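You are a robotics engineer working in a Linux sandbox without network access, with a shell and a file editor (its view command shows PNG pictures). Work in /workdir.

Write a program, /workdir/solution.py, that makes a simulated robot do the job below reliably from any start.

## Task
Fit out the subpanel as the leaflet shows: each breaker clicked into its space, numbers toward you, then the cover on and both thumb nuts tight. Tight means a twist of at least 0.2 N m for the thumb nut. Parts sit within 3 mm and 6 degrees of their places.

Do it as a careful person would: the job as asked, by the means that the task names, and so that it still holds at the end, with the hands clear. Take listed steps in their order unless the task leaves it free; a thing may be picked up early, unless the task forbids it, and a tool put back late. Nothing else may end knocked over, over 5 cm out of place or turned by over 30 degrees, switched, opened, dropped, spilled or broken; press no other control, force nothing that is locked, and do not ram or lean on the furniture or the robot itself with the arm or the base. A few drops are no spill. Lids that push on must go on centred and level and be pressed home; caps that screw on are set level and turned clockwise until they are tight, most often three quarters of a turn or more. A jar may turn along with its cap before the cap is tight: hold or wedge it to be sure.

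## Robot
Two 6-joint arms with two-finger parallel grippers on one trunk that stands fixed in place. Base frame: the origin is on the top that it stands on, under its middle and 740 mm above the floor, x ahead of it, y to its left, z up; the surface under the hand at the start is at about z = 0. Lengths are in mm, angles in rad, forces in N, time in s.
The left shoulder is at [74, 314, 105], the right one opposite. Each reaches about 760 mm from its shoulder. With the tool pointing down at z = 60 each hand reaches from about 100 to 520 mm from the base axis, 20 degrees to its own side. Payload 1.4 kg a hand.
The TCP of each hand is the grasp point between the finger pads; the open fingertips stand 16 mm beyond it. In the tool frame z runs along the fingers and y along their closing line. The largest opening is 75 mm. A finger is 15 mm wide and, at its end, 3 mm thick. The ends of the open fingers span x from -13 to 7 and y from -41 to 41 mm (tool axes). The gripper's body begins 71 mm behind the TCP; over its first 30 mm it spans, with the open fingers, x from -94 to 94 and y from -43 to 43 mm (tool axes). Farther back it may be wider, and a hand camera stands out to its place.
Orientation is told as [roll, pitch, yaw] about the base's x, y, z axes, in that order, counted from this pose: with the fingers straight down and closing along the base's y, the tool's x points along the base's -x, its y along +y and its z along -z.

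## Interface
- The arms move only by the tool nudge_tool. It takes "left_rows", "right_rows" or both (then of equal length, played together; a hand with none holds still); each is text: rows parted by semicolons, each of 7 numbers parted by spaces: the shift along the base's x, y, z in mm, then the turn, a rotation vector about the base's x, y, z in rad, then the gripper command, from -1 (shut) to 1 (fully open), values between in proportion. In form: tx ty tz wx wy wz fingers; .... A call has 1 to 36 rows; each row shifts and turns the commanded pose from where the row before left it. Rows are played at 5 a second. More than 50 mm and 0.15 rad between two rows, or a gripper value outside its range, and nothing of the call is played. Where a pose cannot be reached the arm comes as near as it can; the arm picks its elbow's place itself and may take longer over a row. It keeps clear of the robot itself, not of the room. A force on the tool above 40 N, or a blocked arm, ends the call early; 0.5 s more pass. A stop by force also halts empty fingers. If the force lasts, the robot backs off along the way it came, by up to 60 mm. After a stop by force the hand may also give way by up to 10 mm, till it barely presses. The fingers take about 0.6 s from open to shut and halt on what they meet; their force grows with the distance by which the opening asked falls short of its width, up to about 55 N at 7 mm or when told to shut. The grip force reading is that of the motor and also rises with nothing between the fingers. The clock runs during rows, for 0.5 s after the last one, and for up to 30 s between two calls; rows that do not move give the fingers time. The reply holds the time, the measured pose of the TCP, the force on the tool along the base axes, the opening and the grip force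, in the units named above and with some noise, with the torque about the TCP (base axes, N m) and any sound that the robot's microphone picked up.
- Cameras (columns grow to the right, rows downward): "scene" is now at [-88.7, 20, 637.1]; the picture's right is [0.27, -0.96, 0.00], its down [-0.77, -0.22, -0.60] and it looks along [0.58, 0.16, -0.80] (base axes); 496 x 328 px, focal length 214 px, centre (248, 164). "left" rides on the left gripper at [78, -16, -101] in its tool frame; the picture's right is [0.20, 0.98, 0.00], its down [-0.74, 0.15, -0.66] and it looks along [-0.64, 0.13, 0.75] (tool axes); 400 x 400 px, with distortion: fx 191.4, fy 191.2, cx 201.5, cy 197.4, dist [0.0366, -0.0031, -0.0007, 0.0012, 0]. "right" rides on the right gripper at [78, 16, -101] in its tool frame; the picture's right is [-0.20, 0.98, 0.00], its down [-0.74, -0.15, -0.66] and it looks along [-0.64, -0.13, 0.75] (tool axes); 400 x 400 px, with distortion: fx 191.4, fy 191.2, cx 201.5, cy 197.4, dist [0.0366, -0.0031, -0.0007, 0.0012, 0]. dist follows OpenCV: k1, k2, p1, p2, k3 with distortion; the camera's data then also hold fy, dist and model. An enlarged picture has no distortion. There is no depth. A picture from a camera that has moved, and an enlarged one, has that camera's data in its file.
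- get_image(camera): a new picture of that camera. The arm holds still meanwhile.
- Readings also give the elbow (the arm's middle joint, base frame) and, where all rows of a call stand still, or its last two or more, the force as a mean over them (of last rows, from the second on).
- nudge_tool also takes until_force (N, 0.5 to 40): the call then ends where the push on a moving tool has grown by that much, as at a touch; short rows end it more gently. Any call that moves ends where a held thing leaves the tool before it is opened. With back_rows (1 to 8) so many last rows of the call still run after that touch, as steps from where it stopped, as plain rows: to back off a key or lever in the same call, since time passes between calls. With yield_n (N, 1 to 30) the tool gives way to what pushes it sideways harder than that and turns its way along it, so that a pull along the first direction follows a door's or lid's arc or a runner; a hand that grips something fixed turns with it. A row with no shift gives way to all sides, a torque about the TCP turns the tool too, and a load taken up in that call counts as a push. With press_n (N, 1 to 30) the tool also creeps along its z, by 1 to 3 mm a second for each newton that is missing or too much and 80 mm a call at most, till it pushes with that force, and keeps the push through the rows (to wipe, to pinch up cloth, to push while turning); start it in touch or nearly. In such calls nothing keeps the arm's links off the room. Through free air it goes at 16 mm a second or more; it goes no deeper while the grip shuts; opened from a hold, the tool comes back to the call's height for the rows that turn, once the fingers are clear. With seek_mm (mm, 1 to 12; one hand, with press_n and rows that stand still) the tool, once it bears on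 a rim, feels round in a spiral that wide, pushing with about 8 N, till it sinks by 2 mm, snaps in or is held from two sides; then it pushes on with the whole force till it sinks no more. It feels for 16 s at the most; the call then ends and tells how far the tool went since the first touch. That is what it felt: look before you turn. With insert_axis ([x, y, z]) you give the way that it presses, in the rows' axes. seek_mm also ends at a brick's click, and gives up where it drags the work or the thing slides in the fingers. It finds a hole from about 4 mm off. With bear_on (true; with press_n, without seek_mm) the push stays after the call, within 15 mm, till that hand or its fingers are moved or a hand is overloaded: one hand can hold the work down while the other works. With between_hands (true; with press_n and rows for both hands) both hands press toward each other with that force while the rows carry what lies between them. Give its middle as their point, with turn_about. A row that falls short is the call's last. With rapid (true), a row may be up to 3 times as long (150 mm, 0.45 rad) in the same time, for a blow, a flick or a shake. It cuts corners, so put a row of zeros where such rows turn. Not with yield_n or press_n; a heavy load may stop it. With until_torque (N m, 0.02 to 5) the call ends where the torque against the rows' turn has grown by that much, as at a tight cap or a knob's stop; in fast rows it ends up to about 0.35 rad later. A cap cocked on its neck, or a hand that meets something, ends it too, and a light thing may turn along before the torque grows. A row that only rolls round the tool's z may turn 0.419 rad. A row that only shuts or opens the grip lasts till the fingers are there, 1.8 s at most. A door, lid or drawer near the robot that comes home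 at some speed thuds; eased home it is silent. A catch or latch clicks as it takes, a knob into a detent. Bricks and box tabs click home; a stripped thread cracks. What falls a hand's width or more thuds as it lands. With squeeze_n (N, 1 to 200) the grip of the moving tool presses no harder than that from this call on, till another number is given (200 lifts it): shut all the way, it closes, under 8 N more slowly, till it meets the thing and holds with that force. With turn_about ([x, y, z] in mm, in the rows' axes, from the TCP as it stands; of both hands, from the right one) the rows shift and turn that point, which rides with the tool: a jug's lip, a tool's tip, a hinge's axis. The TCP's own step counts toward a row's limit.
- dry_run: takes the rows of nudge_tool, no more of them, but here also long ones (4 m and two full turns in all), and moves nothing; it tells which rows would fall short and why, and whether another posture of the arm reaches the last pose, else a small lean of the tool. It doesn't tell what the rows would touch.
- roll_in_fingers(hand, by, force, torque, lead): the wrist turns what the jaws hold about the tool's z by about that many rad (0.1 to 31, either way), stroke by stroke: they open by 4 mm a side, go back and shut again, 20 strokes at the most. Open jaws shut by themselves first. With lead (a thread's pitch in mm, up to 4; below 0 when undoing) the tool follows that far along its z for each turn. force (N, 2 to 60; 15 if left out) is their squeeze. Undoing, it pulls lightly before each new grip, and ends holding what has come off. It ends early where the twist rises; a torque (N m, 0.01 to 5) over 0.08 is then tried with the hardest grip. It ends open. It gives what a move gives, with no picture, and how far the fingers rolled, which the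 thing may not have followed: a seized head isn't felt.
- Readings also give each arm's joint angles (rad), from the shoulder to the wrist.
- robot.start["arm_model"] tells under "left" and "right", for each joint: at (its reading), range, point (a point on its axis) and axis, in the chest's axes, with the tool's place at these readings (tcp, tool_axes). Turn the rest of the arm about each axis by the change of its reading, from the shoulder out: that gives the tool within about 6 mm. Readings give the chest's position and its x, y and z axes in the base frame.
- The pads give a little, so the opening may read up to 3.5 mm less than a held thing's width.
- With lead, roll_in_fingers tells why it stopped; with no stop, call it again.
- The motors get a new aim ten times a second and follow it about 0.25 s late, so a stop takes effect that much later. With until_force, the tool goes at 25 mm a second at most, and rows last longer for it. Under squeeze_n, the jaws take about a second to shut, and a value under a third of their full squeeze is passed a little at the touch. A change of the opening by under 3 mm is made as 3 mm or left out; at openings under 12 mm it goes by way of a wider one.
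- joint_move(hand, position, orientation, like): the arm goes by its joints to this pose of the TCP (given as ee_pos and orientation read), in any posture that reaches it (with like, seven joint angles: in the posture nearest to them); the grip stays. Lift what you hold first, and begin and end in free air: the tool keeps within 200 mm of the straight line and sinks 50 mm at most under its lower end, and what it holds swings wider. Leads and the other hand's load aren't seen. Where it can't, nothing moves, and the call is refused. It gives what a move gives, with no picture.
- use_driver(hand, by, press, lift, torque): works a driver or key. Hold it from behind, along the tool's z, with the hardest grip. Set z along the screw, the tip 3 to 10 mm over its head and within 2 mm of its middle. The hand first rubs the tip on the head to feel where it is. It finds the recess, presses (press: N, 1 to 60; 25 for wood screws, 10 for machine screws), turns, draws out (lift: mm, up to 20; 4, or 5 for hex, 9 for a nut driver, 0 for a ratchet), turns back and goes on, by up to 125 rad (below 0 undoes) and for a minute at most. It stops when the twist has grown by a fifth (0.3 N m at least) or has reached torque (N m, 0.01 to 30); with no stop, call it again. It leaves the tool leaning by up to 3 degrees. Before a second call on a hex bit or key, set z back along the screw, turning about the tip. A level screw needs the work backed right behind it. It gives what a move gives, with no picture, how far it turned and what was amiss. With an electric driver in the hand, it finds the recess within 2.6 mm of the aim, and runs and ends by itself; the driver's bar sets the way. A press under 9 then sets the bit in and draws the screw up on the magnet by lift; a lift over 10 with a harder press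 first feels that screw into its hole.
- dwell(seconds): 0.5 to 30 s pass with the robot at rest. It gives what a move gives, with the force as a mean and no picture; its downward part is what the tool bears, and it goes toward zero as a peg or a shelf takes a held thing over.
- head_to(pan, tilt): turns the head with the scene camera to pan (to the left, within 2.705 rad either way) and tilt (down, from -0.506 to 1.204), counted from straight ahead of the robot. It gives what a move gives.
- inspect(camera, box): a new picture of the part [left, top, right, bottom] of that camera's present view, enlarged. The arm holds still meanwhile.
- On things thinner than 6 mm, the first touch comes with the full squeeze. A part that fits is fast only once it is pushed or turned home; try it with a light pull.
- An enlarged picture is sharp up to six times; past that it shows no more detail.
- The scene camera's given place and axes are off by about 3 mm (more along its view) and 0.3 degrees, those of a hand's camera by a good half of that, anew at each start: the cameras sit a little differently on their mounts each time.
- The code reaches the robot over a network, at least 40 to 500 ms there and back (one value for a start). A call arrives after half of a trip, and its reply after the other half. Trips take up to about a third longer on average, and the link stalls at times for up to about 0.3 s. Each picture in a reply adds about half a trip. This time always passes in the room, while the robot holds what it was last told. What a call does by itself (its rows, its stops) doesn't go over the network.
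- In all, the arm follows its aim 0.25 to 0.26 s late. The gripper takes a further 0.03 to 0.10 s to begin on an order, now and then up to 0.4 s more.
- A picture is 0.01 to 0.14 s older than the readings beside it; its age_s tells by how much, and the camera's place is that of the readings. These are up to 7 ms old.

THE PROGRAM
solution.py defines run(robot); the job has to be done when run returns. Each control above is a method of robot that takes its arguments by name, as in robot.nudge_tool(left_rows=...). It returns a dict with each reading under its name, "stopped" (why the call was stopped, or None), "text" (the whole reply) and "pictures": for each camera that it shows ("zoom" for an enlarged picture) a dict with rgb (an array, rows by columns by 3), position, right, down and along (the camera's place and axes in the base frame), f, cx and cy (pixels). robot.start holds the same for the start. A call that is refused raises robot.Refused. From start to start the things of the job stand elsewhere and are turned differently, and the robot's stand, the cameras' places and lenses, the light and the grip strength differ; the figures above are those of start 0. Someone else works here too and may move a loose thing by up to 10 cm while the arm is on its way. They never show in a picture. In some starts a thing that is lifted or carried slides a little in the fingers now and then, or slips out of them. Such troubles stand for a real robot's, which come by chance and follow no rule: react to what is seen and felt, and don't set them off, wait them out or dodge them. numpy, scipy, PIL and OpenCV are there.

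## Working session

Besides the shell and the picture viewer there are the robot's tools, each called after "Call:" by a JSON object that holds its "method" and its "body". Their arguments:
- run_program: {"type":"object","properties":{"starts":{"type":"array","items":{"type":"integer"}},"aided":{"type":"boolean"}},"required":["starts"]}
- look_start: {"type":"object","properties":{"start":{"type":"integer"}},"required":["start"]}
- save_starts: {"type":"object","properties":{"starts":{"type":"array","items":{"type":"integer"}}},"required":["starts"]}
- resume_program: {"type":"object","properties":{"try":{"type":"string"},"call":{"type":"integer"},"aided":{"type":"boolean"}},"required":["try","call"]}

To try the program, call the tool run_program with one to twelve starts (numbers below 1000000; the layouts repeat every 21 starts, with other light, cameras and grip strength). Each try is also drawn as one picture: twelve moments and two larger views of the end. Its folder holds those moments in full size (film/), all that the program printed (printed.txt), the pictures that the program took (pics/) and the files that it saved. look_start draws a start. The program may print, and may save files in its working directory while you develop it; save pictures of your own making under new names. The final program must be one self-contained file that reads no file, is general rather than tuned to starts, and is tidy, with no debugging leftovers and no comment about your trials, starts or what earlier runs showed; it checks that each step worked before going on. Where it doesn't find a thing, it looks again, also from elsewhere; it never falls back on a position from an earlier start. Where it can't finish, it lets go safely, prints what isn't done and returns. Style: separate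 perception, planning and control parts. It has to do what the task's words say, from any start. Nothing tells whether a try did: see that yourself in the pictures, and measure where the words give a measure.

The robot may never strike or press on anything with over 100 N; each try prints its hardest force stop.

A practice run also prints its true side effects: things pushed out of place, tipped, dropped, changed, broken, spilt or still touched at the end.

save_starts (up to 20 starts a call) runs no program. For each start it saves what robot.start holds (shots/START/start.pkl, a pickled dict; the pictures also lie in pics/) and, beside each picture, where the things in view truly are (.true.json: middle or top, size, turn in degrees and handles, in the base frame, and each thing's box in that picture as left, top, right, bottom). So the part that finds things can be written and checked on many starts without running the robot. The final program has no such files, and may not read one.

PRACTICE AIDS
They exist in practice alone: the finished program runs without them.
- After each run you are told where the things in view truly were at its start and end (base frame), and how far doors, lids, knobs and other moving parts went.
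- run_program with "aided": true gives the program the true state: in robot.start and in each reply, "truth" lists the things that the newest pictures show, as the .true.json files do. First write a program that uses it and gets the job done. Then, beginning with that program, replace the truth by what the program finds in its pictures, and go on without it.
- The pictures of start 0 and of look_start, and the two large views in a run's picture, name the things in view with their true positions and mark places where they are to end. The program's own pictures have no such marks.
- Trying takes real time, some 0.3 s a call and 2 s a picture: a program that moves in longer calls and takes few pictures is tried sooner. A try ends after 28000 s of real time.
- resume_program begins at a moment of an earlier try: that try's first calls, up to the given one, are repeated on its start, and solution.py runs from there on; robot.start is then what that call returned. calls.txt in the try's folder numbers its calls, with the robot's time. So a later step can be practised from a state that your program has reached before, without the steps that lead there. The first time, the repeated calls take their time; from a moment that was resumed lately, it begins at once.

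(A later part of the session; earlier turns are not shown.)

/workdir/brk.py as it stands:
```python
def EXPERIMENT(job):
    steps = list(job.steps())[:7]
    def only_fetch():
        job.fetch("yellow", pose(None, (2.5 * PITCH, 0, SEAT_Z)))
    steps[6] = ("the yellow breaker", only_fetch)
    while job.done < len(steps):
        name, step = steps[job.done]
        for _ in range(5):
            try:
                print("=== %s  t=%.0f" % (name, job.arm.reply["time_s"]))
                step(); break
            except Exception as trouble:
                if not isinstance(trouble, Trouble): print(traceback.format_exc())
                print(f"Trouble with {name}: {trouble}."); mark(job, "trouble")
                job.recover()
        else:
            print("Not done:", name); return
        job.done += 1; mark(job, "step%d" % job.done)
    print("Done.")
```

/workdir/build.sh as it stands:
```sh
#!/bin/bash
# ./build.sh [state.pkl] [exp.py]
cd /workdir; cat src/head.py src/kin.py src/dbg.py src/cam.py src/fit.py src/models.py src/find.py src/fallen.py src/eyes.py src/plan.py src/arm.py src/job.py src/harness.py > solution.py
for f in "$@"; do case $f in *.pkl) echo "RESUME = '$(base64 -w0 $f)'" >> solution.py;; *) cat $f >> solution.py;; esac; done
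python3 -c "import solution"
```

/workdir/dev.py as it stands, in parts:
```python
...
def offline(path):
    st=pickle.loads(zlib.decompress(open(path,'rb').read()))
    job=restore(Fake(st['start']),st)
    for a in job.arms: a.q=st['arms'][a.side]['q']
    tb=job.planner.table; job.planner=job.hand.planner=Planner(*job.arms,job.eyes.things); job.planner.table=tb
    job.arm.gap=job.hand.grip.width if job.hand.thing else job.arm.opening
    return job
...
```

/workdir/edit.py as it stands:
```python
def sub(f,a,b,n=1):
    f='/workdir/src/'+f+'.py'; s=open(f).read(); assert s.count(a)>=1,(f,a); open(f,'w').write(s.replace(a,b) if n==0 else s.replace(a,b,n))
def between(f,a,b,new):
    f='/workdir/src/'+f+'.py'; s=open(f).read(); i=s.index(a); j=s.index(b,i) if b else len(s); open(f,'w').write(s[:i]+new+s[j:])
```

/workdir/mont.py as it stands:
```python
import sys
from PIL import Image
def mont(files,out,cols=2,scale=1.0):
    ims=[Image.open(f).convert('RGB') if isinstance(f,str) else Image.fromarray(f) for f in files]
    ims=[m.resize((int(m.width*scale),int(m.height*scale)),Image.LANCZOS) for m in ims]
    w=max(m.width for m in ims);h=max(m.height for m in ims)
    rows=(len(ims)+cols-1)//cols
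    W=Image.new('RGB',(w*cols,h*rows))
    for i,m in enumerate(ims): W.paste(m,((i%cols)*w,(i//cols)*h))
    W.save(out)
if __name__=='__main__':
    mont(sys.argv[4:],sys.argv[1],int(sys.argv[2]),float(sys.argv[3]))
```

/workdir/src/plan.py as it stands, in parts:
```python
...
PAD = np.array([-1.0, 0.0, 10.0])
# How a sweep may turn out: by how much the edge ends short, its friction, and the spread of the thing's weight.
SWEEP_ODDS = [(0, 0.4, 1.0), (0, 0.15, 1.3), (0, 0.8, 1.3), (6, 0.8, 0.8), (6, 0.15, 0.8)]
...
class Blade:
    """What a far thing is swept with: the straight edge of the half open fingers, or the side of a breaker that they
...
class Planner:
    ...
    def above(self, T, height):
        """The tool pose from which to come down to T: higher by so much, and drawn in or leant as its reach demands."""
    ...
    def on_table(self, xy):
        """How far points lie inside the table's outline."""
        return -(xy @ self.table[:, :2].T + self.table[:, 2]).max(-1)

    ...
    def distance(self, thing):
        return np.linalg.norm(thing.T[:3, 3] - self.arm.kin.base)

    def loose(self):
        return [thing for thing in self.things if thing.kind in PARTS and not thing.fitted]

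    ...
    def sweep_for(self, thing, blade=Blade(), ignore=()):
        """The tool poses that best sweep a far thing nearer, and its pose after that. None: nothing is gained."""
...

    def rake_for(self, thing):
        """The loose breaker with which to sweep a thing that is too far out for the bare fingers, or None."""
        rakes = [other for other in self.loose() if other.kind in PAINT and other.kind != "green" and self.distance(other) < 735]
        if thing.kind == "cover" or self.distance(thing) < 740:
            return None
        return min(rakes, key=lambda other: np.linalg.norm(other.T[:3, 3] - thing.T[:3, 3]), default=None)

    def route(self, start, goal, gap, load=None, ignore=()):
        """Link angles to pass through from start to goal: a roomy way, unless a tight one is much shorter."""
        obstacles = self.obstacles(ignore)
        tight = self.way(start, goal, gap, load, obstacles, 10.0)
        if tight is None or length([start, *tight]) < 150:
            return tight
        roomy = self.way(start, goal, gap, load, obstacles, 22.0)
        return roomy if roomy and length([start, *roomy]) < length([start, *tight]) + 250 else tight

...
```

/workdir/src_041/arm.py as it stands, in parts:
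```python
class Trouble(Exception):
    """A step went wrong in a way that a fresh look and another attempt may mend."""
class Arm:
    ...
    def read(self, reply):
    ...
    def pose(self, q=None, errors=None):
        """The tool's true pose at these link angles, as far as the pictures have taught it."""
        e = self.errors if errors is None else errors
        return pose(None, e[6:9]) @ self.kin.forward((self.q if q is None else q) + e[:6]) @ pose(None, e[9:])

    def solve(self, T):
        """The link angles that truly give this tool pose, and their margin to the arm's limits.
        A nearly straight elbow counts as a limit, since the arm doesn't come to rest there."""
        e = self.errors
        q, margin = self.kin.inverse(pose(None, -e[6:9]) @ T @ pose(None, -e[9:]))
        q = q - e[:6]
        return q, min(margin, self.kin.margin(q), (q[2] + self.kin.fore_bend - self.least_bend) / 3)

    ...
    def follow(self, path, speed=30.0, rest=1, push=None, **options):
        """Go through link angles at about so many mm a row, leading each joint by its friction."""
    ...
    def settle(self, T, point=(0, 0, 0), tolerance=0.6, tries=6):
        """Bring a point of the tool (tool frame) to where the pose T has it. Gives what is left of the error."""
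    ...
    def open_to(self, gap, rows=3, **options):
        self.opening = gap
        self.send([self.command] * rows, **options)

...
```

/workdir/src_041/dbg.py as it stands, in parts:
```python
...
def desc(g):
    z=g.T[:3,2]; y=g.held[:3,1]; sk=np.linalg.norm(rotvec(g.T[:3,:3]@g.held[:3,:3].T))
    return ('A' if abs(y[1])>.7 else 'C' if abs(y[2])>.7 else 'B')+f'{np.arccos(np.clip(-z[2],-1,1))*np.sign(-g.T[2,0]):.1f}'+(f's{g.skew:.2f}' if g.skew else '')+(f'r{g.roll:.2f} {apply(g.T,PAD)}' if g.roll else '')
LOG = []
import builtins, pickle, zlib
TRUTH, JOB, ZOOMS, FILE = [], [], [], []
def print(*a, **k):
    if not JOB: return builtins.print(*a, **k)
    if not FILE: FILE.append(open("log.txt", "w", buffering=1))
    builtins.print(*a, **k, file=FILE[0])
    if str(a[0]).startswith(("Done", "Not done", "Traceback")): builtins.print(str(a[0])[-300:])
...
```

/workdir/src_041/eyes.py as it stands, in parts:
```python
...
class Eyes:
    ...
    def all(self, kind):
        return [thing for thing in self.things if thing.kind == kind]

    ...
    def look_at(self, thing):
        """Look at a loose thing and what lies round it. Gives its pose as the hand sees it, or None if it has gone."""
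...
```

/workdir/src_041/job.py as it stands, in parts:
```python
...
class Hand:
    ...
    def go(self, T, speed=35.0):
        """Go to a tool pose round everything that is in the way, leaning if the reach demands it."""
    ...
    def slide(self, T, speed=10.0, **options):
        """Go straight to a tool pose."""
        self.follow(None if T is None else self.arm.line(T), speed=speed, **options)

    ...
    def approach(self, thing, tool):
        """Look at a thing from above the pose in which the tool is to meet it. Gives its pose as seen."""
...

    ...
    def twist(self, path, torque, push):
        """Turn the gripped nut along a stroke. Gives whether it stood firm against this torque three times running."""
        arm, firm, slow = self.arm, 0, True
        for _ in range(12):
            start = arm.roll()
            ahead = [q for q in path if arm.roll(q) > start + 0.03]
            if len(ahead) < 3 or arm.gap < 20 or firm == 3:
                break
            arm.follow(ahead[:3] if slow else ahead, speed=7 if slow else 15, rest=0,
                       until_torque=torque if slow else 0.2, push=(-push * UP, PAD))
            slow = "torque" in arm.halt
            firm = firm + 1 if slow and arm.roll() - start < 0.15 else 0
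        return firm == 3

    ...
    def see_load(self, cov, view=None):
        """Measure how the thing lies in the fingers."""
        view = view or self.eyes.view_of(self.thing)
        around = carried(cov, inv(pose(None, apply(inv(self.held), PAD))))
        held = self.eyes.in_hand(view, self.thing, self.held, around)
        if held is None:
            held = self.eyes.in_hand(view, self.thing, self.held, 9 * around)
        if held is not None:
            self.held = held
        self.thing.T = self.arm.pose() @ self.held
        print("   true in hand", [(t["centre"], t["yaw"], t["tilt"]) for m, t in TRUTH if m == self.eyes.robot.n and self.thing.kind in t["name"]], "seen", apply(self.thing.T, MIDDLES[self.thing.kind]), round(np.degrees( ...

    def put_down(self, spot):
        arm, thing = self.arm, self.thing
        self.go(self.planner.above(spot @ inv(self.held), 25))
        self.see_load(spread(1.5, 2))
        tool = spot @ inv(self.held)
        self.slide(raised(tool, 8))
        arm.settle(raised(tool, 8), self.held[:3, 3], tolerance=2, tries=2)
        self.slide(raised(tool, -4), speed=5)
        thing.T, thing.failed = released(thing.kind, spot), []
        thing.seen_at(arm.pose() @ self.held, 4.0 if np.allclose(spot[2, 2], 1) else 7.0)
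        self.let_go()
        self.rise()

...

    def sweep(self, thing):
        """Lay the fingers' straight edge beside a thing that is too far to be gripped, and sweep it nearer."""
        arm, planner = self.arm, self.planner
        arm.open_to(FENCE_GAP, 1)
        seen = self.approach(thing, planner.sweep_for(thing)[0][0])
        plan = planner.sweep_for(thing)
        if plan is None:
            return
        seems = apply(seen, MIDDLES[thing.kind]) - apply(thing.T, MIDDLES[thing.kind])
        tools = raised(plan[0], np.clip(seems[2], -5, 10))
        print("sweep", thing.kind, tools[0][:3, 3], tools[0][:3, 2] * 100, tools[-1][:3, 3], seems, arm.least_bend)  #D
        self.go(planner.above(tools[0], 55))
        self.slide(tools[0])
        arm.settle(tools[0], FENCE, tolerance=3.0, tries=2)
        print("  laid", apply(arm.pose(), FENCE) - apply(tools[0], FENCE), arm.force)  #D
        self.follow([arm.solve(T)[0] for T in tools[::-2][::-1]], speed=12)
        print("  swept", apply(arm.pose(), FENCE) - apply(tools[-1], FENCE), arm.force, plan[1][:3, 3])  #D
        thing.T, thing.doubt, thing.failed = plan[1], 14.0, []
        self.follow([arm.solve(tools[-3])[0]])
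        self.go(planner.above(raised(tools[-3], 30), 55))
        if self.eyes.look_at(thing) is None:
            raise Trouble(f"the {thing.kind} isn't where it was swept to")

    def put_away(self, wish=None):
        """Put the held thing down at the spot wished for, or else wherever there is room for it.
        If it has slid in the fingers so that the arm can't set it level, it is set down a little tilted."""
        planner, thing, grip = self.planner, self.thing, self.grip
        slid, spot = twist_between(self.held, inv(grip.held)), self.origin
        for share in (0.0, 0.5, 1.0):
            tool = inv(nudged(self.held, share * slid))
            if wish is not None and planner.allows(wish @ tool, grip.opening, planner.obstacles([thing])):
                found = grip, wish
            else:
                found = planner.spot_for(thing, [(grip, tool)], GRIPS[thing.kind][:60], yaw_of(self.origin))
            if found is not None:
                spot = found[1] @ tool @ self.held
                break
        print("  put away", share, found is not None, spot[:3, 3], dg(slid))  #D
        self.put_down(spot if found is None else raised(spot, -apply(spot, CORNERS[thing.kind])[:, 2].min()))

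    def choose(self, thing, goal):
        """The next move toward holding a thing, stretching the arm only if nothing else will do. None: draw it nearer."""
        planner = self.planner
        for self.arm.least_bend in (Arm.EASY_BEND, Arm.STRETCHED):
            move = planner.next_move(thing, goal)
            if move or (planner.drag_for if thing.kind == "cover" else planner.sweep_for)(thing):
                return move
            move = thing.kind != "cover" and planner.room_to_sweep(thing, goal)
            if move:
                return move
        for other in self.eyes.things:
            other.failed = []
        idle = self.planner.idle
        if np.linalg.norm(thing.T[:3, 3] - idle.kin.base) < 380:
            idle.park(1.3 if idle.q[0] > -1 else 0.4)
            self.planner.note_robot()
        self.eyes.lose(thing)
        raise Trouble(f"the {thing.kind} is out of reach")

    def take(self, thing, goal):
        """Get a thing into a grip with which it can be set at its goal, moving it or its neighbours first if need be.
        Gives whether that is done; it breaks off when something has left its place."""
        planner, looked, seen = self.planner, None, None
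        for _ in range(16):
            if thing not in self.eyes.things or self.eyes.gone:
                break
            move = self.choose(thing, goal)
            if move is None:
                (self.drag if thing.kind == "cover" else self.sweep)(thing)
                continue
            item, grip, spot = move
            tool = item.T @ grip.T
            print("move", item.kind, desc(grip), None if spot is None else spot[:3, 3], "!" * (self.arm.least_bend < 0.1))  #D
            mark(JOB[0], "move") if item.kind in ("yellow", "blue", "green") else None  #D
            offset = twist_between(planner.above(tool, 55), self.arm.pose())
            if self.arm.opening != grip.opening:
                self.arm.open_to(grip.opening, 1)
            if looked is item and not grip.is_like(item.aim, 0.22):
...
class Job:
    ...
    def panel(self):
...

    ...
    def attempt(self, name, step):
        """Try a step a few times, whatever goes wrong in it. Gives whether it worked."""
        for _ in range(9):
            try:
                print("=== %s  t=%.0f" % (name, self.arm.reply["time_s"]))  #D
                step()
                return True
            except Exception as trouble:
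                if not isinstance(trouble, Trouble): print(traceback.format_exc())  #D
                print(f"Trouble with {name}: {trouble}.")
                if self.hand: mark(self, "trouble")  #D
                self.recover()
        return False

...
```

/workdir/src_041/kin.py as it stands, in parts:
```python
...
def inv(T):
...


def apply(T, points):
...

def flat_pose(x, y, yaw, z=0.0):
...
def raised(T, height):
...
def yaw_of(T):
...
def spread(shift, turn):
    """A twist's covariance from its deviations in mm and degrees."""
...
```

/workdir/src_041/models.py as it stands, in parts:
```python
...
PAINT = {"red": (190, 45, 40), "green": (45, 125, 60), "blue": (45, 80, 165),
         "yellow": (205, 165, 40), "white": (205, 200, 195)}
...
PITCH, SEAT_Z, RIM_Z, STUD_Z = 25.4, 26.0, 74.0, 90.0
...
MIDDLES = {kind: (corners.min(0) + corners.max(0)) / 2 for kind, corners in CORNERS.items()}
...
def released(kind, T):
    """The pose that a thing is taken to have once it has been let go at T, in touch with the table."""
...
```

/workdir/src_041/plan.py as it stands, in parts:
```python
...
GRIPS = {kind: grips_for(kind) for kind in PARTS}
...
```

```bash
cd /workdir; cat > e.py <<'EOF'
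from edit import *
between('job','    def sweep(self, thing):','    def put_away','''    def sweep(self, thing):
        """Lay the fingers' edge, or the breaker in them, beside a thing too far to be gripped, and sweep it nearer."""
        arm, planner, blade = self.arm, self.planner, Blade(self.thing, self.held)
        plan = planner.sweep_for(thing, blade)
        if self.thing is None:
            arm.open_to(blade.gap, 1)
        if plan is not None:
            seen = self.approach(thing, plan[0][0])
            if self.thing is not None:
                self.see_load(spread(1.5, 2))
            blade = Blade(self.thing, self.held)
            plan = planner.sweep_for(thing, blade)
        if plan is None:
            return
        seems = apply(seen, MIDDLES[thing.kind]) - apply(thing.T, MIDDLES[thing.kind])
        tools, FENCE = raised(plan[0], np.clip(seems[2], -5, 10)), blade.T[:3, 3]  #D
        tools = raised(plan[0], np.clip(seems[2], -5, 10))
        print("sweep", thing.kind, apply(tools[0], FENCE), (tools[0] @ blade.T)[:3, 2] * 100, apply(tools[-1], FENCE), seems, arm.least_bend, FENCE)  #D
        self.go(planner.above(tools[0], 55))
        self.slide(tools[0])
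        arm.settle(tools[0], blade.T[:3, 3], tolerance=3.0, tries=2)
        print("  laid", apply(arm.pose(), FENCE) - apply(tools[0], FENCE), arm.force)  #D
        self.follow([arm.solve(T)[0] for T in tools[::-2][::-1]], speed=12)
        print("  swept", apply(arm.pose(), FENCE) - apply(tools[-1], FENCE), arm.force, plan[1][:3, 3], round(np.degrees(yaw_of(plan[1]))))  #D
        thing.T, thing.doubt, thing.failed = plan[1], 14.0, []
        clear = tools[-int(blade.berth / 4):][0]
        self.follow([arm.solve(clear)[0]])
        self.go(planner.above(raised(clear, 30), 55))
        if self.eyes.look_at(thing) is None:
            raise Trouble(f"the {thing.kind} isn't where it was swept to")

    def draw_nearer(self, thing, goal):
        rake, bend = self.planner.rake_for(thing), self.arm.least_bend
        if rake is None:
            (self.drag if thing.kind == "cover" else self.sweep)(thing)
        elif self.take(rake, goal):
            self.arm.least_bend = bend
            self.sweep(thing)
            self.put_away()

''')
sub('job','''            if move or (planner.drag_for if thing.kind == "cover" else planner.sweep_for)(thing):''','''            if move or planner.rake_for(thing) or (planner.drag_for if thing.kind == "cover" else planner.sweep_for)(thing):''')
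sub('job','''                (self.drag if thing.kind == "cover" else self.sweep)(thing)
                continue''','''                self.draw_nearer(thing, goal)
                continue''')
between('job','        print("   true in hand"','\n    def put_down','')
sub('job','for _ in range(9):','for _ in range(12):')
between('plan','    def rake_for','    def route(','''    def rake_for(self, thing):
        """A loose breaker with which a thing can be swept nearer that is too far out for the bare fingers, or None."""
        if thing.kind == "cover" or self.distance(thing) < FAR_OUT:
            return None
        rakes = [other for other in self.loose() if other.kind in PAINT and other.kind != "green"]
        rakes = sorted((rake for rake in rakes if self.distance(rake) < FAR_OUT), key=self.distance)
        return next((rake for rake in rakes if self.sweep_for(thing, Blade(rake, inv(GRIPS[rake.kind][0].held)))), None)

''')
sub('plan','# How a sweep may turn out','# Beyond this distance from the arm\'s foot, the fingertips don\'t get behind a thing.\nFAR_OUT = 735.0\n# How a sweep may turn out')
between('dbg',"+(f's{g.skew:.2f}'","\nLOG = []","+(f's{sk:.2f}' if sk>.01 else '')")
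EOF
python3 e.py; cat > t34.py <<'EOF'
import time; t=time.time()
exec(open('dev.py').read()); print('load',time.time()-t)
for f in ['runs/040_start88/state_step6_258.pkl',sorted(glob.glob('runs/040_start109/state_step6*'))[0]]:
  job=offline(f); h=job.hand; P=job.planner; a=job.arm; print(f, P.on_table(np.array([[660,633],[660,700],[850,470],[792,513]])))
  y=job.eyes.all('yellow')[0]; goal=job.panel.T@pose(None,(2.5*PITCH,0,SEAT_Z))
  for k in range(7):
    t=time.time()
    try: m=h.choose(y,goal)
    except Trouble as e: print(e); break
    if m is None:
        r=P.rake_for(y); bl=Blade(r,r and inv(GRIPS['blue'][0].held))
        tools,T=P.sweep_for(y,bl); y.T=T; print(' sweep',r and r.kind,len(tools),T[:2,3],round(np.degrees(yaw_of(T))),a.least_bend,'%.1fs'%(time.time()-t))
        if r: r.T=flat_pose(360,534,-2.2)
    else:
        print(' move',m[0].kind,desc(m[1]),None if m[2] is None else (m[2][:3,3],m[2][2,2].round(2)),a.least_bend,'%.1fs'%(time.time()-t))
        if m[2] is None: break
        m[0].T=released(m[0].kind,m[2])
EOF
python3 t34.py; python3 - <<'EOF'
import json,numpy as np
for s in range(21):
    try: th=json.load(open(f'/workdir/shots/{s}/pics/000_scene.true.json'))['things']
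    except Exception as e: continue
    pan=[t for t in th if 'panel' in t['name']][0]
    b=np.array([60,300*np.sign(pan['centre'][1])])
    print(s, sorted([(round(np.hypot(*(np.array(t['centre'][:2])-b))),t['name'][:8]) for t in th if 'leaf' not in t['name']])[-2:])
EOF
```

```text
load 1.4551641941070557
runs/040_start88/state_step6_258.pkl [ 73.7   8.7 169.9 206.3]
 sweep blue 45 [659.8 632.7] -121 0.3 15.0s
 move yellow B1.1s0.70 (array([472., 422.,   0.]), np.float64(1.0)) 0.3 0.5s
 move yellow A0.2 None 0.3 0.0s
runs/040_start109/state_step6_244.pkl [ 68.9   3.8 175.7 206.3]
 sweep blue 45 [669.9 632.6] -114 0.3 17.7s
 move yellow B1.1s0.50 (array([472., 450.,   0.]), np.float64(1.0)) 0.3 0.5s
 move yellow A0.2 None 0.3 0.0s
0 [(656, 'yellow b'), (709, 'panel co')]
1 [(676, 'yellow b'), (730, 'panel co')]
2 [(665, 'blue bre'), (685, 'panel co')]
3 [(681, 'yellow b'), (708, 'panel co')]
4 [(761, 'panel co'), (762, 'yellow b')]
5 [(632, 'yellow b'), (687, 'panel co')]
6 [(723, 'yellow b'), (757, 'panel co')]
7 [(654, 'yellow b'), (694, 'panel co')]
8 [(660, 'yellow b'), (731, 'panel co')]
9 [(683, 'yellow b'), (718, 'panel co')]
10 [(609, 'yellow b'), (630, 'panel co')]
11 [(665, 'blue bre'), (725, 'panel co')]
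12 [(621, 'panel co'), (672, 'yellow b')]
13 [(594, 'blue bre'), (693, 'panel co')]
14 [(597, 'yellow b'), (642, 'panel co')]
15 [(635, 'yellow b'), (680, 'panel co')]
17 [(526, 'thumb nu'), (685, 'blue bre')]
18 [(623, 'yellow b'), (704, 'panel co')]
19 [(692, 'yellow b'), (766, 'panel co')]
```

```bash
cd /workdir; ./build.sh brk.py
```

```text
(no output)
```

Call:
{"method": "run_program", "body": {"starts": [4,25,46,67,88,109,130,151], "aided": true}}

```text
start 4: the program ran to its end; ended at 606 s after 332 calls; force stops 0; side effects: sub breaker is still touched; picture: runs/042_start4/film.png
truly, at the start (base frame, mm): kitchen subpanel middle [415.0, 193.0, 45.0], turned -126.0 degrees; panel cover middle [820.0, 261.0, 11.0], turned -136.0 degrees; green double breaker middle [133.0, 127.0, 36.0], turned -170.0 degrees; red breaker middle [634.0, 339.0, 36.0], turned -143.0 degrees; blue breaker middle [110.0, 14.0, 36.0], turned -127.0 degrees; white breaker middle [530.0, 449.0, 36.0], turned -120.0 degrees; red breaker middle [231.0, 34.0, 36.0], turned -114.0 degrees; yellow breaker middle [792.0, 513.0, 36.0], turned -132.0 degrees; blue breaker middle [648.0, 431.0, 36.0], turned -124.0 degrees; thumb nut middle [279.0, -18.0, 8.0], turned -144.0 degrees; thumb nut middle [189.0, -22.0, 8.0], turned -141.0 degrees; subpanel leaflet middle [594.0, -65.0, 133.0], turned -155.0 degrees
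truly, at the end (base frame, mm): kitchen subpanel middle [415.0, 193.0, 45.0], turned -126.0 degrees; panel cover middle [820.0, 261.0, 11.0], turned -136.0 degrees; green double breaker middle [460.0, 255.0, 62.0], turned -126.0 degrees; red breaker middle [392.0, 163.0, 62.0], turned -126.0 degrees; blue breaker middle [422.0, 204.0, 62.0], turned -126.0 degrees; white breaker middle [407.0, 183.0, 62.0], turned -126.0 degrees; red breaker middle [437.0, 224.0, 62.0], turned -126.0 degrees; yellow breaker middle [468.0, 554.0, 80.0], turned -128.0 degrees; blue breaker middle [386.0, 495.0, 36.0], turned -120.0 degrees; thumb nut middle [279.0, -18.0, 8.0], turned -144.0 degrees; thumb nut middle [189.0, -22.0, 8.0], turned -141.0 degrees
Done.

start 25: the program ran to its end; ended at 524 s after 339 calls; force stops 0; side effects: sub breaker is still touched; picture: runs/042_start25/film.png
truly, at the start (base frame, mm): kitchen subpanel middle [415.0, 193.0, 45.0], turned -126.0 degrees; panel cover middle [820.0, 261.0, 11.0], turned -136.0 degrees; green double breaker middle [133.0, 127.0, 36.0], turned -170.0 degrees; red breaker middle [634.0, 339.0, 36.0], turned -143.0 degrees; blue breaker middle [110.0, 14.0, 36.0], turned -127.0 degrees; white breaker middle [530.0, 449.0, 36.0], turned -120.0 degrees; red breaker middle [231.0, 34.0, 36.0], turned -114.0 degrees; yellow breaker middle [792.0, 513.0, 36.0], turned -132.0 degrees; blue breaker middle [648.0, 431.0, 36.0], turned -124.0 degrees; thumb nut middle [279.0, -18.0, 8.0], turned -144.0 degrees; thumb nut middle [189.0, -22.0, 8.0], turned -141.0 degrees; subpanel leaflet middle [594.0, -65.0, 133.0], turned -155.0 degrees
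truly, at the end (base frame, mm): kitchen subpanel middle [415.0, 193.0, 45.0], turned -126.0 degrees; panel cover middle [820.0, 261.0, 11.0], turned -136.0 degrees; green double breaker middle [460.0, 255.0, 62.0], turned -127.0 degrees; red breaker middle [392.0, 163.0, 62.0], turned -127.0 degrees; blue breaker middle [422.0, 204.0, 62.0], turned -127.0 degrees; white breaker middle [407.0, 183.0, 62.0], turned -126.0 degrees; red breaker middle [437.0, 224.0, 62.0], turned -127.0 degrees; yellow breaker middle [446.0, 561.0, 70.0], turned -123.0 degrees; blue breaker middle [389.0, 500.0, 36.0], turned -120.0 degrees; thumb nut middle [279.0, -18.0, 8.0], turned -144.0 degrees; thumb nut middle [189.0, -22.0, 8.0], turned -141.0 degrees
Done.

start 46: the program ran to its end; ended at 547 s after 320 calls; force stops 0; side effects: sub breaker is still touched; picture: runs/042_start46/film.png
truly, at the start (base frame, mm): kitchen subpanel middle [415.0, 193.0, 45.0], turned -126.0 degrees; panel cover middle [820.0, 261.0, 11.0], turned -136.0 degrees; green double breaker middle [133.0, 127.0, 36.0], turned -170.0 degrees; red breaker middle [634.0, 339.0, 36.0], turned -143.0 degrees; blue breaker middle [110.0, 14.0, 36.0], turned -127.0 degrees; white breaker middle [530.0, 449.0, 36.0], turned -120.0 degrees; red breaker middle [231.0, 34.0, 36.0], turned -114.0 degrees; yellow breaker middle [792.0, 513.0, 36.0], turned -132.0 degrees; blue breaker middle [648.0, 431.0, 36.0], turned -124.0 degrees; thumb nut middle [279.0, -18.0, 8.0], turned -144.0 degrees; thumb nut middle [189.0, -22.0, 8.0], turned -141.0 degrees; subpanel leaflet middle [594.0, -65.0, 133.0], turned -155.0 degrees
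truly, at the end (base frame, mm): kitchen subpanel middle [415.0, 193.0, 45.0], turned -126.0 degrees; panel cover middle [820.0, 261.0, 11.0], turned -136.0 degrees; green double breaker middle [460.0, 255.0, 62.0], turned -127.0 degrees; red breaker middle [392.0, 163.0, 62.0], turned -126.0 degrees; blue breaker middle [422.0, 204.0, 62.0], turned -126.0 degrees; white breaker middle [407.0, 183.0, 62.0], turned -126.0 degrees; red breaker middle [437.0, 224.0, 62.0], turned -126.0 degrees; yellow breaker middle [450.0, 563.0, 79.0], turned -127.0 degrees; blue breaker middle [416.0, 474.0, 36.0], turned -120.0 degrees; thumb nut middle [279.0, -18.0, 8.0], turned -144.0 degrees; thumb nut middle [189.0, -22.0, 8.0], turned -141.0 degrees
Done.

start 67: the program ran to its end; ended at 567 s after 360 calls; force stops 0; side effects: sub breaker is still touched; picture: runs/042_start67/film.png
truly, at the start (base frame, mm): kitchen subpanel middle [415.0, 193.0, 45.0], turned -126.0 degrees; panel cover middle [820.0, 261.0, 11.0], turned -136.0 degrees; green double breaker middle [133.0, 127.0, 36.0], turned -170.0 degrees; red breaker middle [634.0, 339.0, 36.0], turned -143.0 degrees; blue breaker middle [110.0, 14.0, 36.0], turned -127.0 degrees; white breaker middle [530.0, 449.0, 36.0], turned -120.0 degrees; red breaker middle [231.0, 34.0, 36.0], turned -114.0 degrees; yellow breaker middle [792.0, 513.0, 36.0], turned -132.0 degrees; blue breaker middle [648.0, 431.0, 36.0], turned -124.0 degrees; thumb nut middle [279.0, -18.0, 8.0], turned -144.0 degrees; thumb nut middle [189.0, -22.0, 8.0], turned -141.0 degrees; subpanel leaflet middle [594.0, -65.0, 133.0], turned -155.0 degrees
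truly, at the end (base frame, mm): kitchen subpanel middle [415.0, 193.0, 45.0], turned -126.0 degrees; panel cover middle [820.0, 261.0, 11.0], turned -136.0 degrees; green double breaker middle [460.0, 255.0, 62.0], turned -127.0 degrees; red breaker middle [392.0, 163.0, 62.0], turned -126.0 degrees; blue breaker middle [422.0, 204.0, 62.0], turned -127.0 degrees; white breaker middle [407.0, 183.0, 62.0], turned -126.0 degrees; red breaker middle [437.0, 224.0, 62.0], turned -126.0 degrees; yellow breaker middle [449.0, 564.0, 75.0], turned -123.0 degrees; blue breaker middle [388.0, 502.0, 36.0], turned -120.0 degrees; thumb nut middle [279.0, -18.0, 8.0], turned -144.0 degrees; thumb nut middle [189.0, -22.0, 8.0], turned -141.0 degrees
Done.

start 88: the program ran to its end; ended at 597 s after 356 calls; force stops 0; side effects: sub breaker is still touched; picture: runs/042_start88/film.png
truly, at the start (base frame, mm): kitchen subpanel middle [415.0, 193.0, 45.0], turned -126.0 degrees; panel cover middle [820.0, 261.0, 11.0], turned -136.0 degrees; green double breaker middle [133.0, 127.0, 36.0], turned -170.0 degrees; red breaker middle [634.0, 339.0, 36.0], turned -143.0 degrees; blue breaker middle [110.0, 14.0, 36.0], turned -127.0 degrees; white breaker middle [530.0, 449.0, 36.0], turned -120.0 degrees; red breaker middle [231.0, 34.0, 36.0], turned -114.0 degrees; yellow breaker middle [792.0, 513.0, 36.0], turned -132.0 degrees; blue breaker middle [648.0, 431.0, 36.0], turned -124.0 degrees; thumb nut middle [279.0, -18.0, 8.0], turned -144.0 degrees; thumb nut middle [189.0, -22.0, 8.0], turned -141.0 degrees; subpanel leaflet middle [594.0, -65.0, 133.0], turned -155.0 degrees
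truly, at the end (base frame, mm): kitchen subpanel middle [415.0, 193.0, 45.0], turned -126.0 degrees; panel cover middle [820.0, 261.0, 11.0], turned -136.0 degrees; green double breaker middle [460.0, 255.0, 62.0], turned -127.0 degrees; red breaker middle [392.0, 163.0, 62.0], turned -127.0 degrees; blue breaker middle [422.0, 204.0, 62.0], turned -126.0 degrees; white breaker middle [407.0, 183.0, 62.0], turned -127.0 degrees; red breaker middle [437.0, 224.0, 62.0], turned -127.0 degrees; yellow breaker middle [446.0, 563.0, 78.0], turned -120.0 degrees; blue breaker middle [388.0, 505.0, 36.0], turned -120.0 degrees; thumb nut middle [279.0, -18.0, 8.0], turned -144.0 degrees; thumb nut middle [189.0, -22.0, 8.0], turned -141.0 degrees
Done.

start 109: the program ran to its end; ended at 498 s after 313 calls; force stops 0; side effects: sub breaker is still touched; picture: runs/042_start109/film.png
truly, at the start (base frame, mm): kitchen subpanel middle [415.0, 193.0, 45.0], turned -126.0 degrees; panel cover middle [820.0, 261.0, 11.0], turned -136.0 degrees; green double breaker middle [133.0, 127.0, 36.0], turned -170.0 degrees; red breaker middle [634.0, 339.0, 36.0], turned -143.0 degrees; blue breaker middle [110.0, 14.0, 36.0], turned -127.0 degrees; white breaker middle [530.0, 449.0, 36.0], turned -120.0 degrees; red breaker middle [231.0, 34.0, 36.0], turned -114.0 degrees; yellow breaker middle [792.0, 513.0, 36.0], turned -132.0 degrees; blue breaker middle [648.0, 431.0, 36.0], turned -124.0 degrees; thumb nut middle [279.0, -18.0, 8.0], turned -144.0 degrees; thumb nut middle [189.0, -22.0, 8.0], turned -141.0 degrees; subpanel leaflet middle [594.0, -65.0, 133.0], turned -155.0 degrees
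truly, at the end (base frame, mm): kitchen subpanel middle [415.0, 193.0, 45.0], turned -126.0 degrees; panel cover middle [820.0, 261.0, 11.0], turned -136.0 degrees; green double breaker middle [460.0, 255.0, 62.0], turned -127.0 degrees; red breaker middle [392.0, 163.0, 62.0], turned -126.0 degrees; blue breaker middle [422.0, 204.0, 62.0], turned -127.0 degrees; white breaker middle [407.0, 183.0, 62.0], turned -126.0 degrees; red breaker middle [437.0, 224.0, 62.0], turned -126.0 degrees; yellow breaker middle [438.0, 565.0, 78.0], turned -124.0 degrees; blue breaker middle [379.0, 506.0, 36.0], turned -120.0 degrees; thumb nut middle [279.0, -18.0, 8.0], turned -144.0 degrees; thumb nut middle [189.0, -22.0, 8.0], turned -141.0 degrees
Done.

start 130: the program ran to its end; ended at 616 s after 406 calls; force stops 0; side effects: sub breaker is still touched; picture: runs/042_start130/film.png
truly, at the start (base frame, mm): kitchen subpanel middle [415.0, 193.0, 45.0], turned -126.0 degrees; panel cover middle [820.0, 261.0, 11.0], turned -136.0 degrees; green double breaker middle [133.0, 127.0, 36.0], turned -170.0 degrees; red breaker middle [634.0, 339.0, 36.0], turned -143.0 degrees; blue breaker middle [110.0, 14.0, 36.0], turned -127.0 degrees; white breaker middle [530.0, 449.0, 36.0], turned -120.0 degrees; red breaker middle [231.0, 34.0, 36.0], turned -114.0 degrees; yellow breaker middle [792.0, 513.0, 36.0], turned -132.0 degrees; blue breaker middle [648.0, 431.0, 36.0], turned -124.0 degrees; thumb nut middle [279.0, -18.0, 8.0], turned -144.0 degrees; thumb nut middle [189.0, -22.0, 8.0], turned -141.0 degrees; subpanel leaflet middle [594.0, -65.0, 133.0], turned -155.0 degrees
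truly, at the end (base frame, mm): kitchen subpanel middle [415.0, 193.0, 45.0], turned -126.0 degrees; panel cover middle [820.0, 261.0, 11.0], turned -136.0 degrees; green double breaker middle [460.0, 255.0, 62.0], turned -126.0 degrees; red breaker middle [392.0, 163.0, 62.0], turned -126.0 degrees; blue breaker middle [422.0, 204.0, 62.0], turned -126.0 degrees; white breaker middle [407.0, 183.0, 62.0], turned -127.0 degrees; red breaker middle [437.0, 224.0, 62.0], turned -127.0 degrees; yellow breaker middle [464.0, 560.0, 72.0], turned -126.0 degrees; blue breaker middle [389.0, 507.0, 36.0], turned -119.0 degrees; thumb nut middle [280.0, -18.0, 8.0], turned -144.0 degrees; thumb nut middle [189.0, -22.0, 8.0], turned -141.0 degrees
Done.

start 151: the program ran to its end; ended at 527 s after 317 calls; force stops 0; side effects: sub breaker is still touched; picture: runs/042_start151/film.png
truly, at the start (base frame, mm): kitchen subpanel middle [415.0, 193.0, 45.0], turned -126.0 degrees; panel cover middle [820.0, 261.0, 11.0], turned -136.0 degrees; green double breaker middle [133.0, 127.0, 36.0], turned -170.0 degrees; red breaker middle [634.0, 339.0, 36.0], turned -143.0 degrees; blue breaker middle [110.0, 14.0, 36.0], turned -127.0 degrees; white breaker middle [530.0, 449.0, 36.0], turned -120.0 degrees; red breaker middle [231.0, 34.0, 36.0], turned -114.0 degrees; yellow breaker middle [792.0, 513.0, 36.0], turned -132.0 degrees; blue breaker middle [648.0, 431.0, 36.0], turned -124.0 degrees; thumb nut middle [279.0, -18.0, 8.0], turned -144.0 degrees; thumb nut middle [189.0, -22.0, 8.0], turned -141.0 degrees; subpanel leaflet middle [594.0, -65.0, 133.0], turned -155.0 degrees
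truly, at the end (base frame, mm): kitchen subpanel middle [415.0, 193.0, 45.0], turned -126.0 degrees; panel cover middle [820.0, 261.0, 11.0], turned -136.0 degrees; green double breaker middle [460.0, 255.0, 62.0], turned -127.0 degrees; red breaker middle [392.0, 163.0, 62.0], turned -126.0 degrees; blue breaker middle [422.0, 204.0, 62.0], turned -126.0 degrees; white breaker middle [407.0, 183.0, 62.0], turned -126.0 degrees; red breaker middle [437.0, 224.0, 62.0], turned -126.0 degrees; yellow breaker middle [472.0, 561.0, 80.0], turned -128.0 degrees; blue breaker middle [387.0, 502.0, 36.0], turned -120.0 degrees; thumb nut middle [279.0, -18.0, 8.0], turned -144.0 degrees; thumb nut middle [189.0, -22.0, 8.0], turned -141.0 degrees
Done.
```

```bash
cd /workdir; for s in 4 25 46 67 88 109 130 151; do echo "#### $s"; sed -n '/=== the yellow/,$p' runs/042_start$s/log.txt | grep -A3 "^sweep" | grep -v "^--" | cut -c1-190; sed -n '/=== the yellow/,$p' runs/042_start$s/log.txt | grep "^move yellow" | uniq | tr '\n' ';'; echo; grep -h "Trouble" runs/042_start$s/log.txt; done; sed -n '/=== the yellow/,$p' runs/042_start130/log.txt | cut -c1-170 | head -70
```

```text
#### 4
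sweep yellow [847.5 477.2  57.4] [ 86.3  46.  -20.9] [706.3 640.7  57.4] [ 0.   0.  -0.6] 0.3 [21.3  0.9 64.3]
  laid [-0.5 -0.6  3.1] [-14.3  -1.4   0.4]
  swept [  3.1  -1.6 -12.8] [ 7.1  1.5 -4.4] [665.  641.1   0. ] -113
  via [array([703., 568., 225.]), array([674., 521., 113.])]
move yellow B1.0s0.50 [472. 562.   0.] ;move yellow B1.1s0.50 [472. 562.   0.] ;move yellow A0.3 None ;
#### 25
sweep yellow [845.7 470.2  54.7] [ 90.   36.4 -23.8] [697.4 627.2  54.7] [0.  0.  1.7] 0.3 [16.2  0.2 62.6]
  laid [-2.6 -0.3  1.7] [-13.3  -2.2  -0.3]
  swept [  0.1  -4.3 -14. ] [ 9.6  2.3 -4.2] [654.7 629.3   0. ] -120
look yellow 0.75 0.62 102 True [-9.6  2.6  2.8  0.3  0.2 -2.2]
move yellow A1.1s0.20 [444. 562.   0.] ;move yellow A1.1s0.35 [444. 562.   0.] ;move yellow A0.2 None ;
#### 46
sweep yellow [845.2 471.2  55.8] [ 86.7  45.3 -20.9] [682.3 613.1  55.8] [ 0.   0.  -2.2] 0.3 [17.6 -0.6 63.6]
  laid [-1.5 -0.6 -0.8] [-12.8  -2.6   1. ]
  swept [  2.   -2.2 -12.6] [ 9.1  1.3 -3.6] [640.4 612.7   0. ] -114
look yellow 0.7 0.61 100 True [-20.6   2.4   2.5   0.3   0.3  -9.7]
move yellow A1.1 [444. 562.   0.] ;move yellow A1.0 [444. 562.   0.] ;move yellow A0.2 None ;
#### 67
sweep yellow [851.8 469.6  55.6] [ 90.1  36.1 -23.8] [703.9 627.1  55.6] [0.  0.  2.6] 0.3 [16.4  0.3 62.2]
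  laid [-0.4  0.4  1.6] [-13.9  -2.5   0. ]
  swept [  3.8  -1.7 -11.9] [ 9.5  1.3 -3.4] [661.3 629.5   0. ] -120
  via [array([692., 562., 290.]), array([660., 519., 113.])]
move yellow A1.1s0.20 [444. 562.   0.] ;move yellow A0.2 None ;
Trouble with the blue breaker in space 4: it slipped out of the fingers.
#### 88
sweep yellow [841.2 472.7  53.6] [ 85.9  45.3 -23.8] [700.7 636.9  53.6] [0.  0.  0.6] 0.3 [18.7 -1.3 69.1]
  laid [-0.2  1.4  1.8] [-14.2  -1.2   0.3]
  swept [  3.3  -1.7 -11.1] [11.7  2.2 -3.1] [660.7 639.7   0. ] -113
  via [array([692., 561., 160.]), array([667., 514., 114.])]
move yellow B1.1s0.50 [444. 562.   0.] ;move yellow A0.2 None ;
#### 109
sweep yellow [858.4 464.9  55. ] [ 90.4  35.4 -23.8] [711.8 623.6  55. ] [0. 0. 2.] 0.3 [16.8 -0.4 60.6]
  laid [-2.1  0.2  2.4] [-13.4  -2.2  -0.1]
  swept [  2.1  -2.6 -12.3] [ 9.1  1.6 -3.3] [669.3 626.6   0. ] -121
look yellow 0.79 0.65 107 True [-10.2   1.5   5.8   0.2   0.3  -1.5]
move yellow A1.1s0.20 [444. 562.   0.] ;move yellow A0.2 None ;
#### 130
sweep yellow [849.  465.3  54.4] [ 90.3  35.8 -23.8] [701.9 623.4  54.4] [0.  0.  1.4] 0.3 [16.4 -0.2 59.7]
  laid [-1.2 -0.  -2.5] [-13.3  -2.5   0.5]
  swept [  3.5  -2.2 -13.2] [10.   1.4 -4. ] [659.4 626.4   0. ] -121
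look yellow 0.75 0.64 121 True [-8.1  4.9  3.5  0.3  0.3 -1.1]
move yellow A1.1s0.20 [444. 562.   0.] ;move yellow A1.1s0.20 [472. 562.   0.] ;move yellow A0.3 None ;
Trouble with the blue breaker in space 4: it slipped out of the fingers.
#### 151
sweep yellow [845.1 471.   58.3] [ 86.6  45.4 -20.9] [705.  635.4  58.3] [0.  0.  0.3] 0.3 [18.1  0.3 63.8]
  laid [-0.2 -0.   3.2] [-13.2  -1.6   0.5]
  swept [  0.2  -1.7 -13.9] [11.7  1.6 -3.2] [663.7 636.4   0. ] -114
  via [array([696., 562., 219.]), array([671., 518., 113.])]
move yellow B1.1s0.50 [472. 562.   0.] ;move yellow A0.3 None ;
=== the yellow breaker  t=449
move blue B1.0 [444. 450.   0.] 
look blue 0.64 0.43 280 True [ 0.8 -0.8 -0.4 -0.2  1.1  0.9]
   true [([422.0, 204.0, 62.0], -126.0, 0), ([648.0, 431.0, 36.0], -124.0, 0)] seen [647.1 426.6  35.1] -124
   turned 0.66
move blue B0.9 [444. 450.   0.] 
grasp blue [2.1 0.5 3.1] [6.7 3.  1.3]
  q [-21.5  56.7  37.2  51.2  49.6 -43.5] bend 23.497570275928496
lifted 23.8 [-10.3  -4.8  -3.1] lag [ -6.   45.4 -72.3  42.7  -3.4  -2.5]
in hand 0.82 0.84 119 [ 0.7 -5.3  1.3 -5.2  0.  -1.7]
  put away 0.0 True [444. 450.   0.] [-0.8  4.4 -3.6  4.9 -0.2  1.5]
in hand 0.75 0.57 155 [-1.3  4.5  0.6  4.   0.2  0.5]
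move blue A0.2 None 
look blue 0.87 0.83 409 True [-0.9 -3.2 -1.1 -0.5  0.9  0.5]
   true [([422.0, 204.0, 62.0], -126.0, 0), ([443.0, 454.0, 36.0], -126.0, 0)] seen [441.1 452.9  34.4] -126
   turned 0.7
move blue A0.2 None 
grasp blue [0.9 1.1 2.1] [4.8 2.5 2. ]
  q [-23.3  31.5  68.2  71.2  94.   30.2] bend 54.49687027592849
lifted 43.6 [-6.1 -1.8 -3. ] lag [  1.   24.6 -35.4  23.9   9.2   4.7]
in hand 0.83 0.76 326 [ 0.1  0.3  1.4  0.2 -0.   0.1]
  off [ 0.9 -0.1 -3.5] [-0.2  0.1  0. ]
  via [array([747., 419., 232.]), array([747., 419.,  82.])]
look yellow 0.87 0.91 106 True [ 5.3 -2.8  1.4 -0.3  0.   0.8]
   true [([792.0, 513.0, 36.0], -132.0, 0)] seen [789.6 507.3  36.9] -132
   turned 0.87
in hand 0.92 0.9 213 [ 0.2 -0.   0.5 -0.   0.2 -0.1]
sweep yellow [849.  465.3  54.4] [ 90.3  35.8 -23.8] [701.9 623.4  54.4] [0.  0.  1.4] 0.3 [16.4 -0.2 59.7]
  laid [-1.2 -0.  -2.5] [-13.3  -2.5   0.5]
  swept [  3.5  -2.2 -13.2] [10.   1.4 -4. ] [659.4 626.4   0. ] -121
look yellow 0.75 0.64 121 True [-8.1  4.9  3.5  0.3  0.3 -1.1]
   true [([669.0, 636.0, 36.0], -122.0, 0)] seen [667.6 630.8  39. ] -122
   turned 0.61
  put away 0.0 True [388. 506.   0.] [ 0.8 -0.3 -3.9 -0.2 -0.3  0.1]
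  via [array([596., 491., 249.]), array([385., 501.,  87.])]
in hand 0.83 0.77 322 [-0.3  0.  -0.6 -0.  -0.2  0.1]
move yellow A1.1s0.20 [444. 562.   0.] 
look yellow 0.69 0.57 340 True [-2.1 -1.1  3.4 -0.1  0.4 -0.8]
   true [([669.0, 636.0, 36.0], -122.0, 0)] seen [667.7 632.9  38.9] -123
   turned 0.59
move yellow A1.1s0.20 [472. 562.   0.] 
grasp yellow [-2.3  0.3 -4.2] [-2.6 -0.3  1.9]
  q [-25.8  62.2  34.8  20.2 106.3   8.9] bend 21.090970275928495
lifted 43.2 [-11.   -5.   -1.9] lag [  3.8  30.4 -35.2  26.9   8.5   5.1]
in hand 0.97 0.96 137 [-5.8 -0.4  0.8 -0.1  0.6 -1.4]
  put away 0.0 True [472. 562.   0.] [2.3 0.4 4.2 0.7 0.4 1.4]
  via [array([542., 560., 198.]), array([464., 553., 129.]), array([464., 553.,  89.])]
in hand 0.92 0.89 128 [ 0.1  0.  -0.1  0.  -0.5  0.1]
move yellow A0.3 None 
look yellow 0.86 0.83 401 True [-2.8 -1.3  1.  -0.5  0.8 -0.1]
   true [([477.0, 568.0, 36.0], -126.0, 0)] seen [475.5 566.3  36.5] -126
   turned 0.67
move yellow A0.3 None 
grasp yellow [1.8 1.1 2.1] [5.9 2.8 1.6]
  q [-33.   46.4  43.8  75.1  94.3  19.4] bend 30.029770275928495
lifted 43.6 [8.  6.2 1.9] lag [  3.5 -14.4 -19.9  28.    9.2  -4.7]
in hand 0.81 0.73 326 [-0.4  0.3  1.7  0.1  0.2 -0.2]
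  off [ 1.  -0.1 -3.9] [-0.2  0.4  0.2]
Done.
```

```bash
cd /workdir; python3 final.py; python3 -c "import solution"; wc -l solution.py; cp -r src src_043; cp solution.py final_043.py; sed -n 1,30p solution.py
```

```text
undefined: []
unused: ['run']
2587 lines; longer than 130: []
prints: ['print(f"Trouble with freeing the hand: {trouble}.")', 'print(f"Trouble with {name}: {trouble}.")', 'print(f"Not done: {\', \'.join(left)}." if left else "Done.")']
triple blank: False
2587 solution.py
"""Fits out the subpanel: seven breakers clicked into their spaces, the cover on, both thumb nuts tight.

Geometry:   poses, convex solids and the arm's kinematics.
Models:     the shapes of the parts, and how they lie on the table.
Perception: finds the parts by colour and fits their models to the edges in the pictures.
Planning:   grips, free spots, ways to draw far parts nearer, and free ways for the arm.
Control:    the arm's moves, the hand's skills, and the steps of the job with their checks.

Lengths are in mm, angles in rad, forces in N. A pose is a 4 x 4 matrix, a twist a shift and a rotation vector.
"""
from contextlib import suppress
from copy import copy
from functools import partial
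from itertools import islice, product

import cv2
import numpy as np
from scipy.interpolate import RegularGridInterpolator
from scipy.ndimage import grey_erosion
from scipy.spatial import ConvexHull
from scipy.spatial.transform import Rotation


# ====================================================================================================
# Geometry
# ====================================================================================================

UP = np.array([0.0, 0.0, 1.0])
TOOL_DOWN = np.diag([-1.0, 1.0, -1.0])
```

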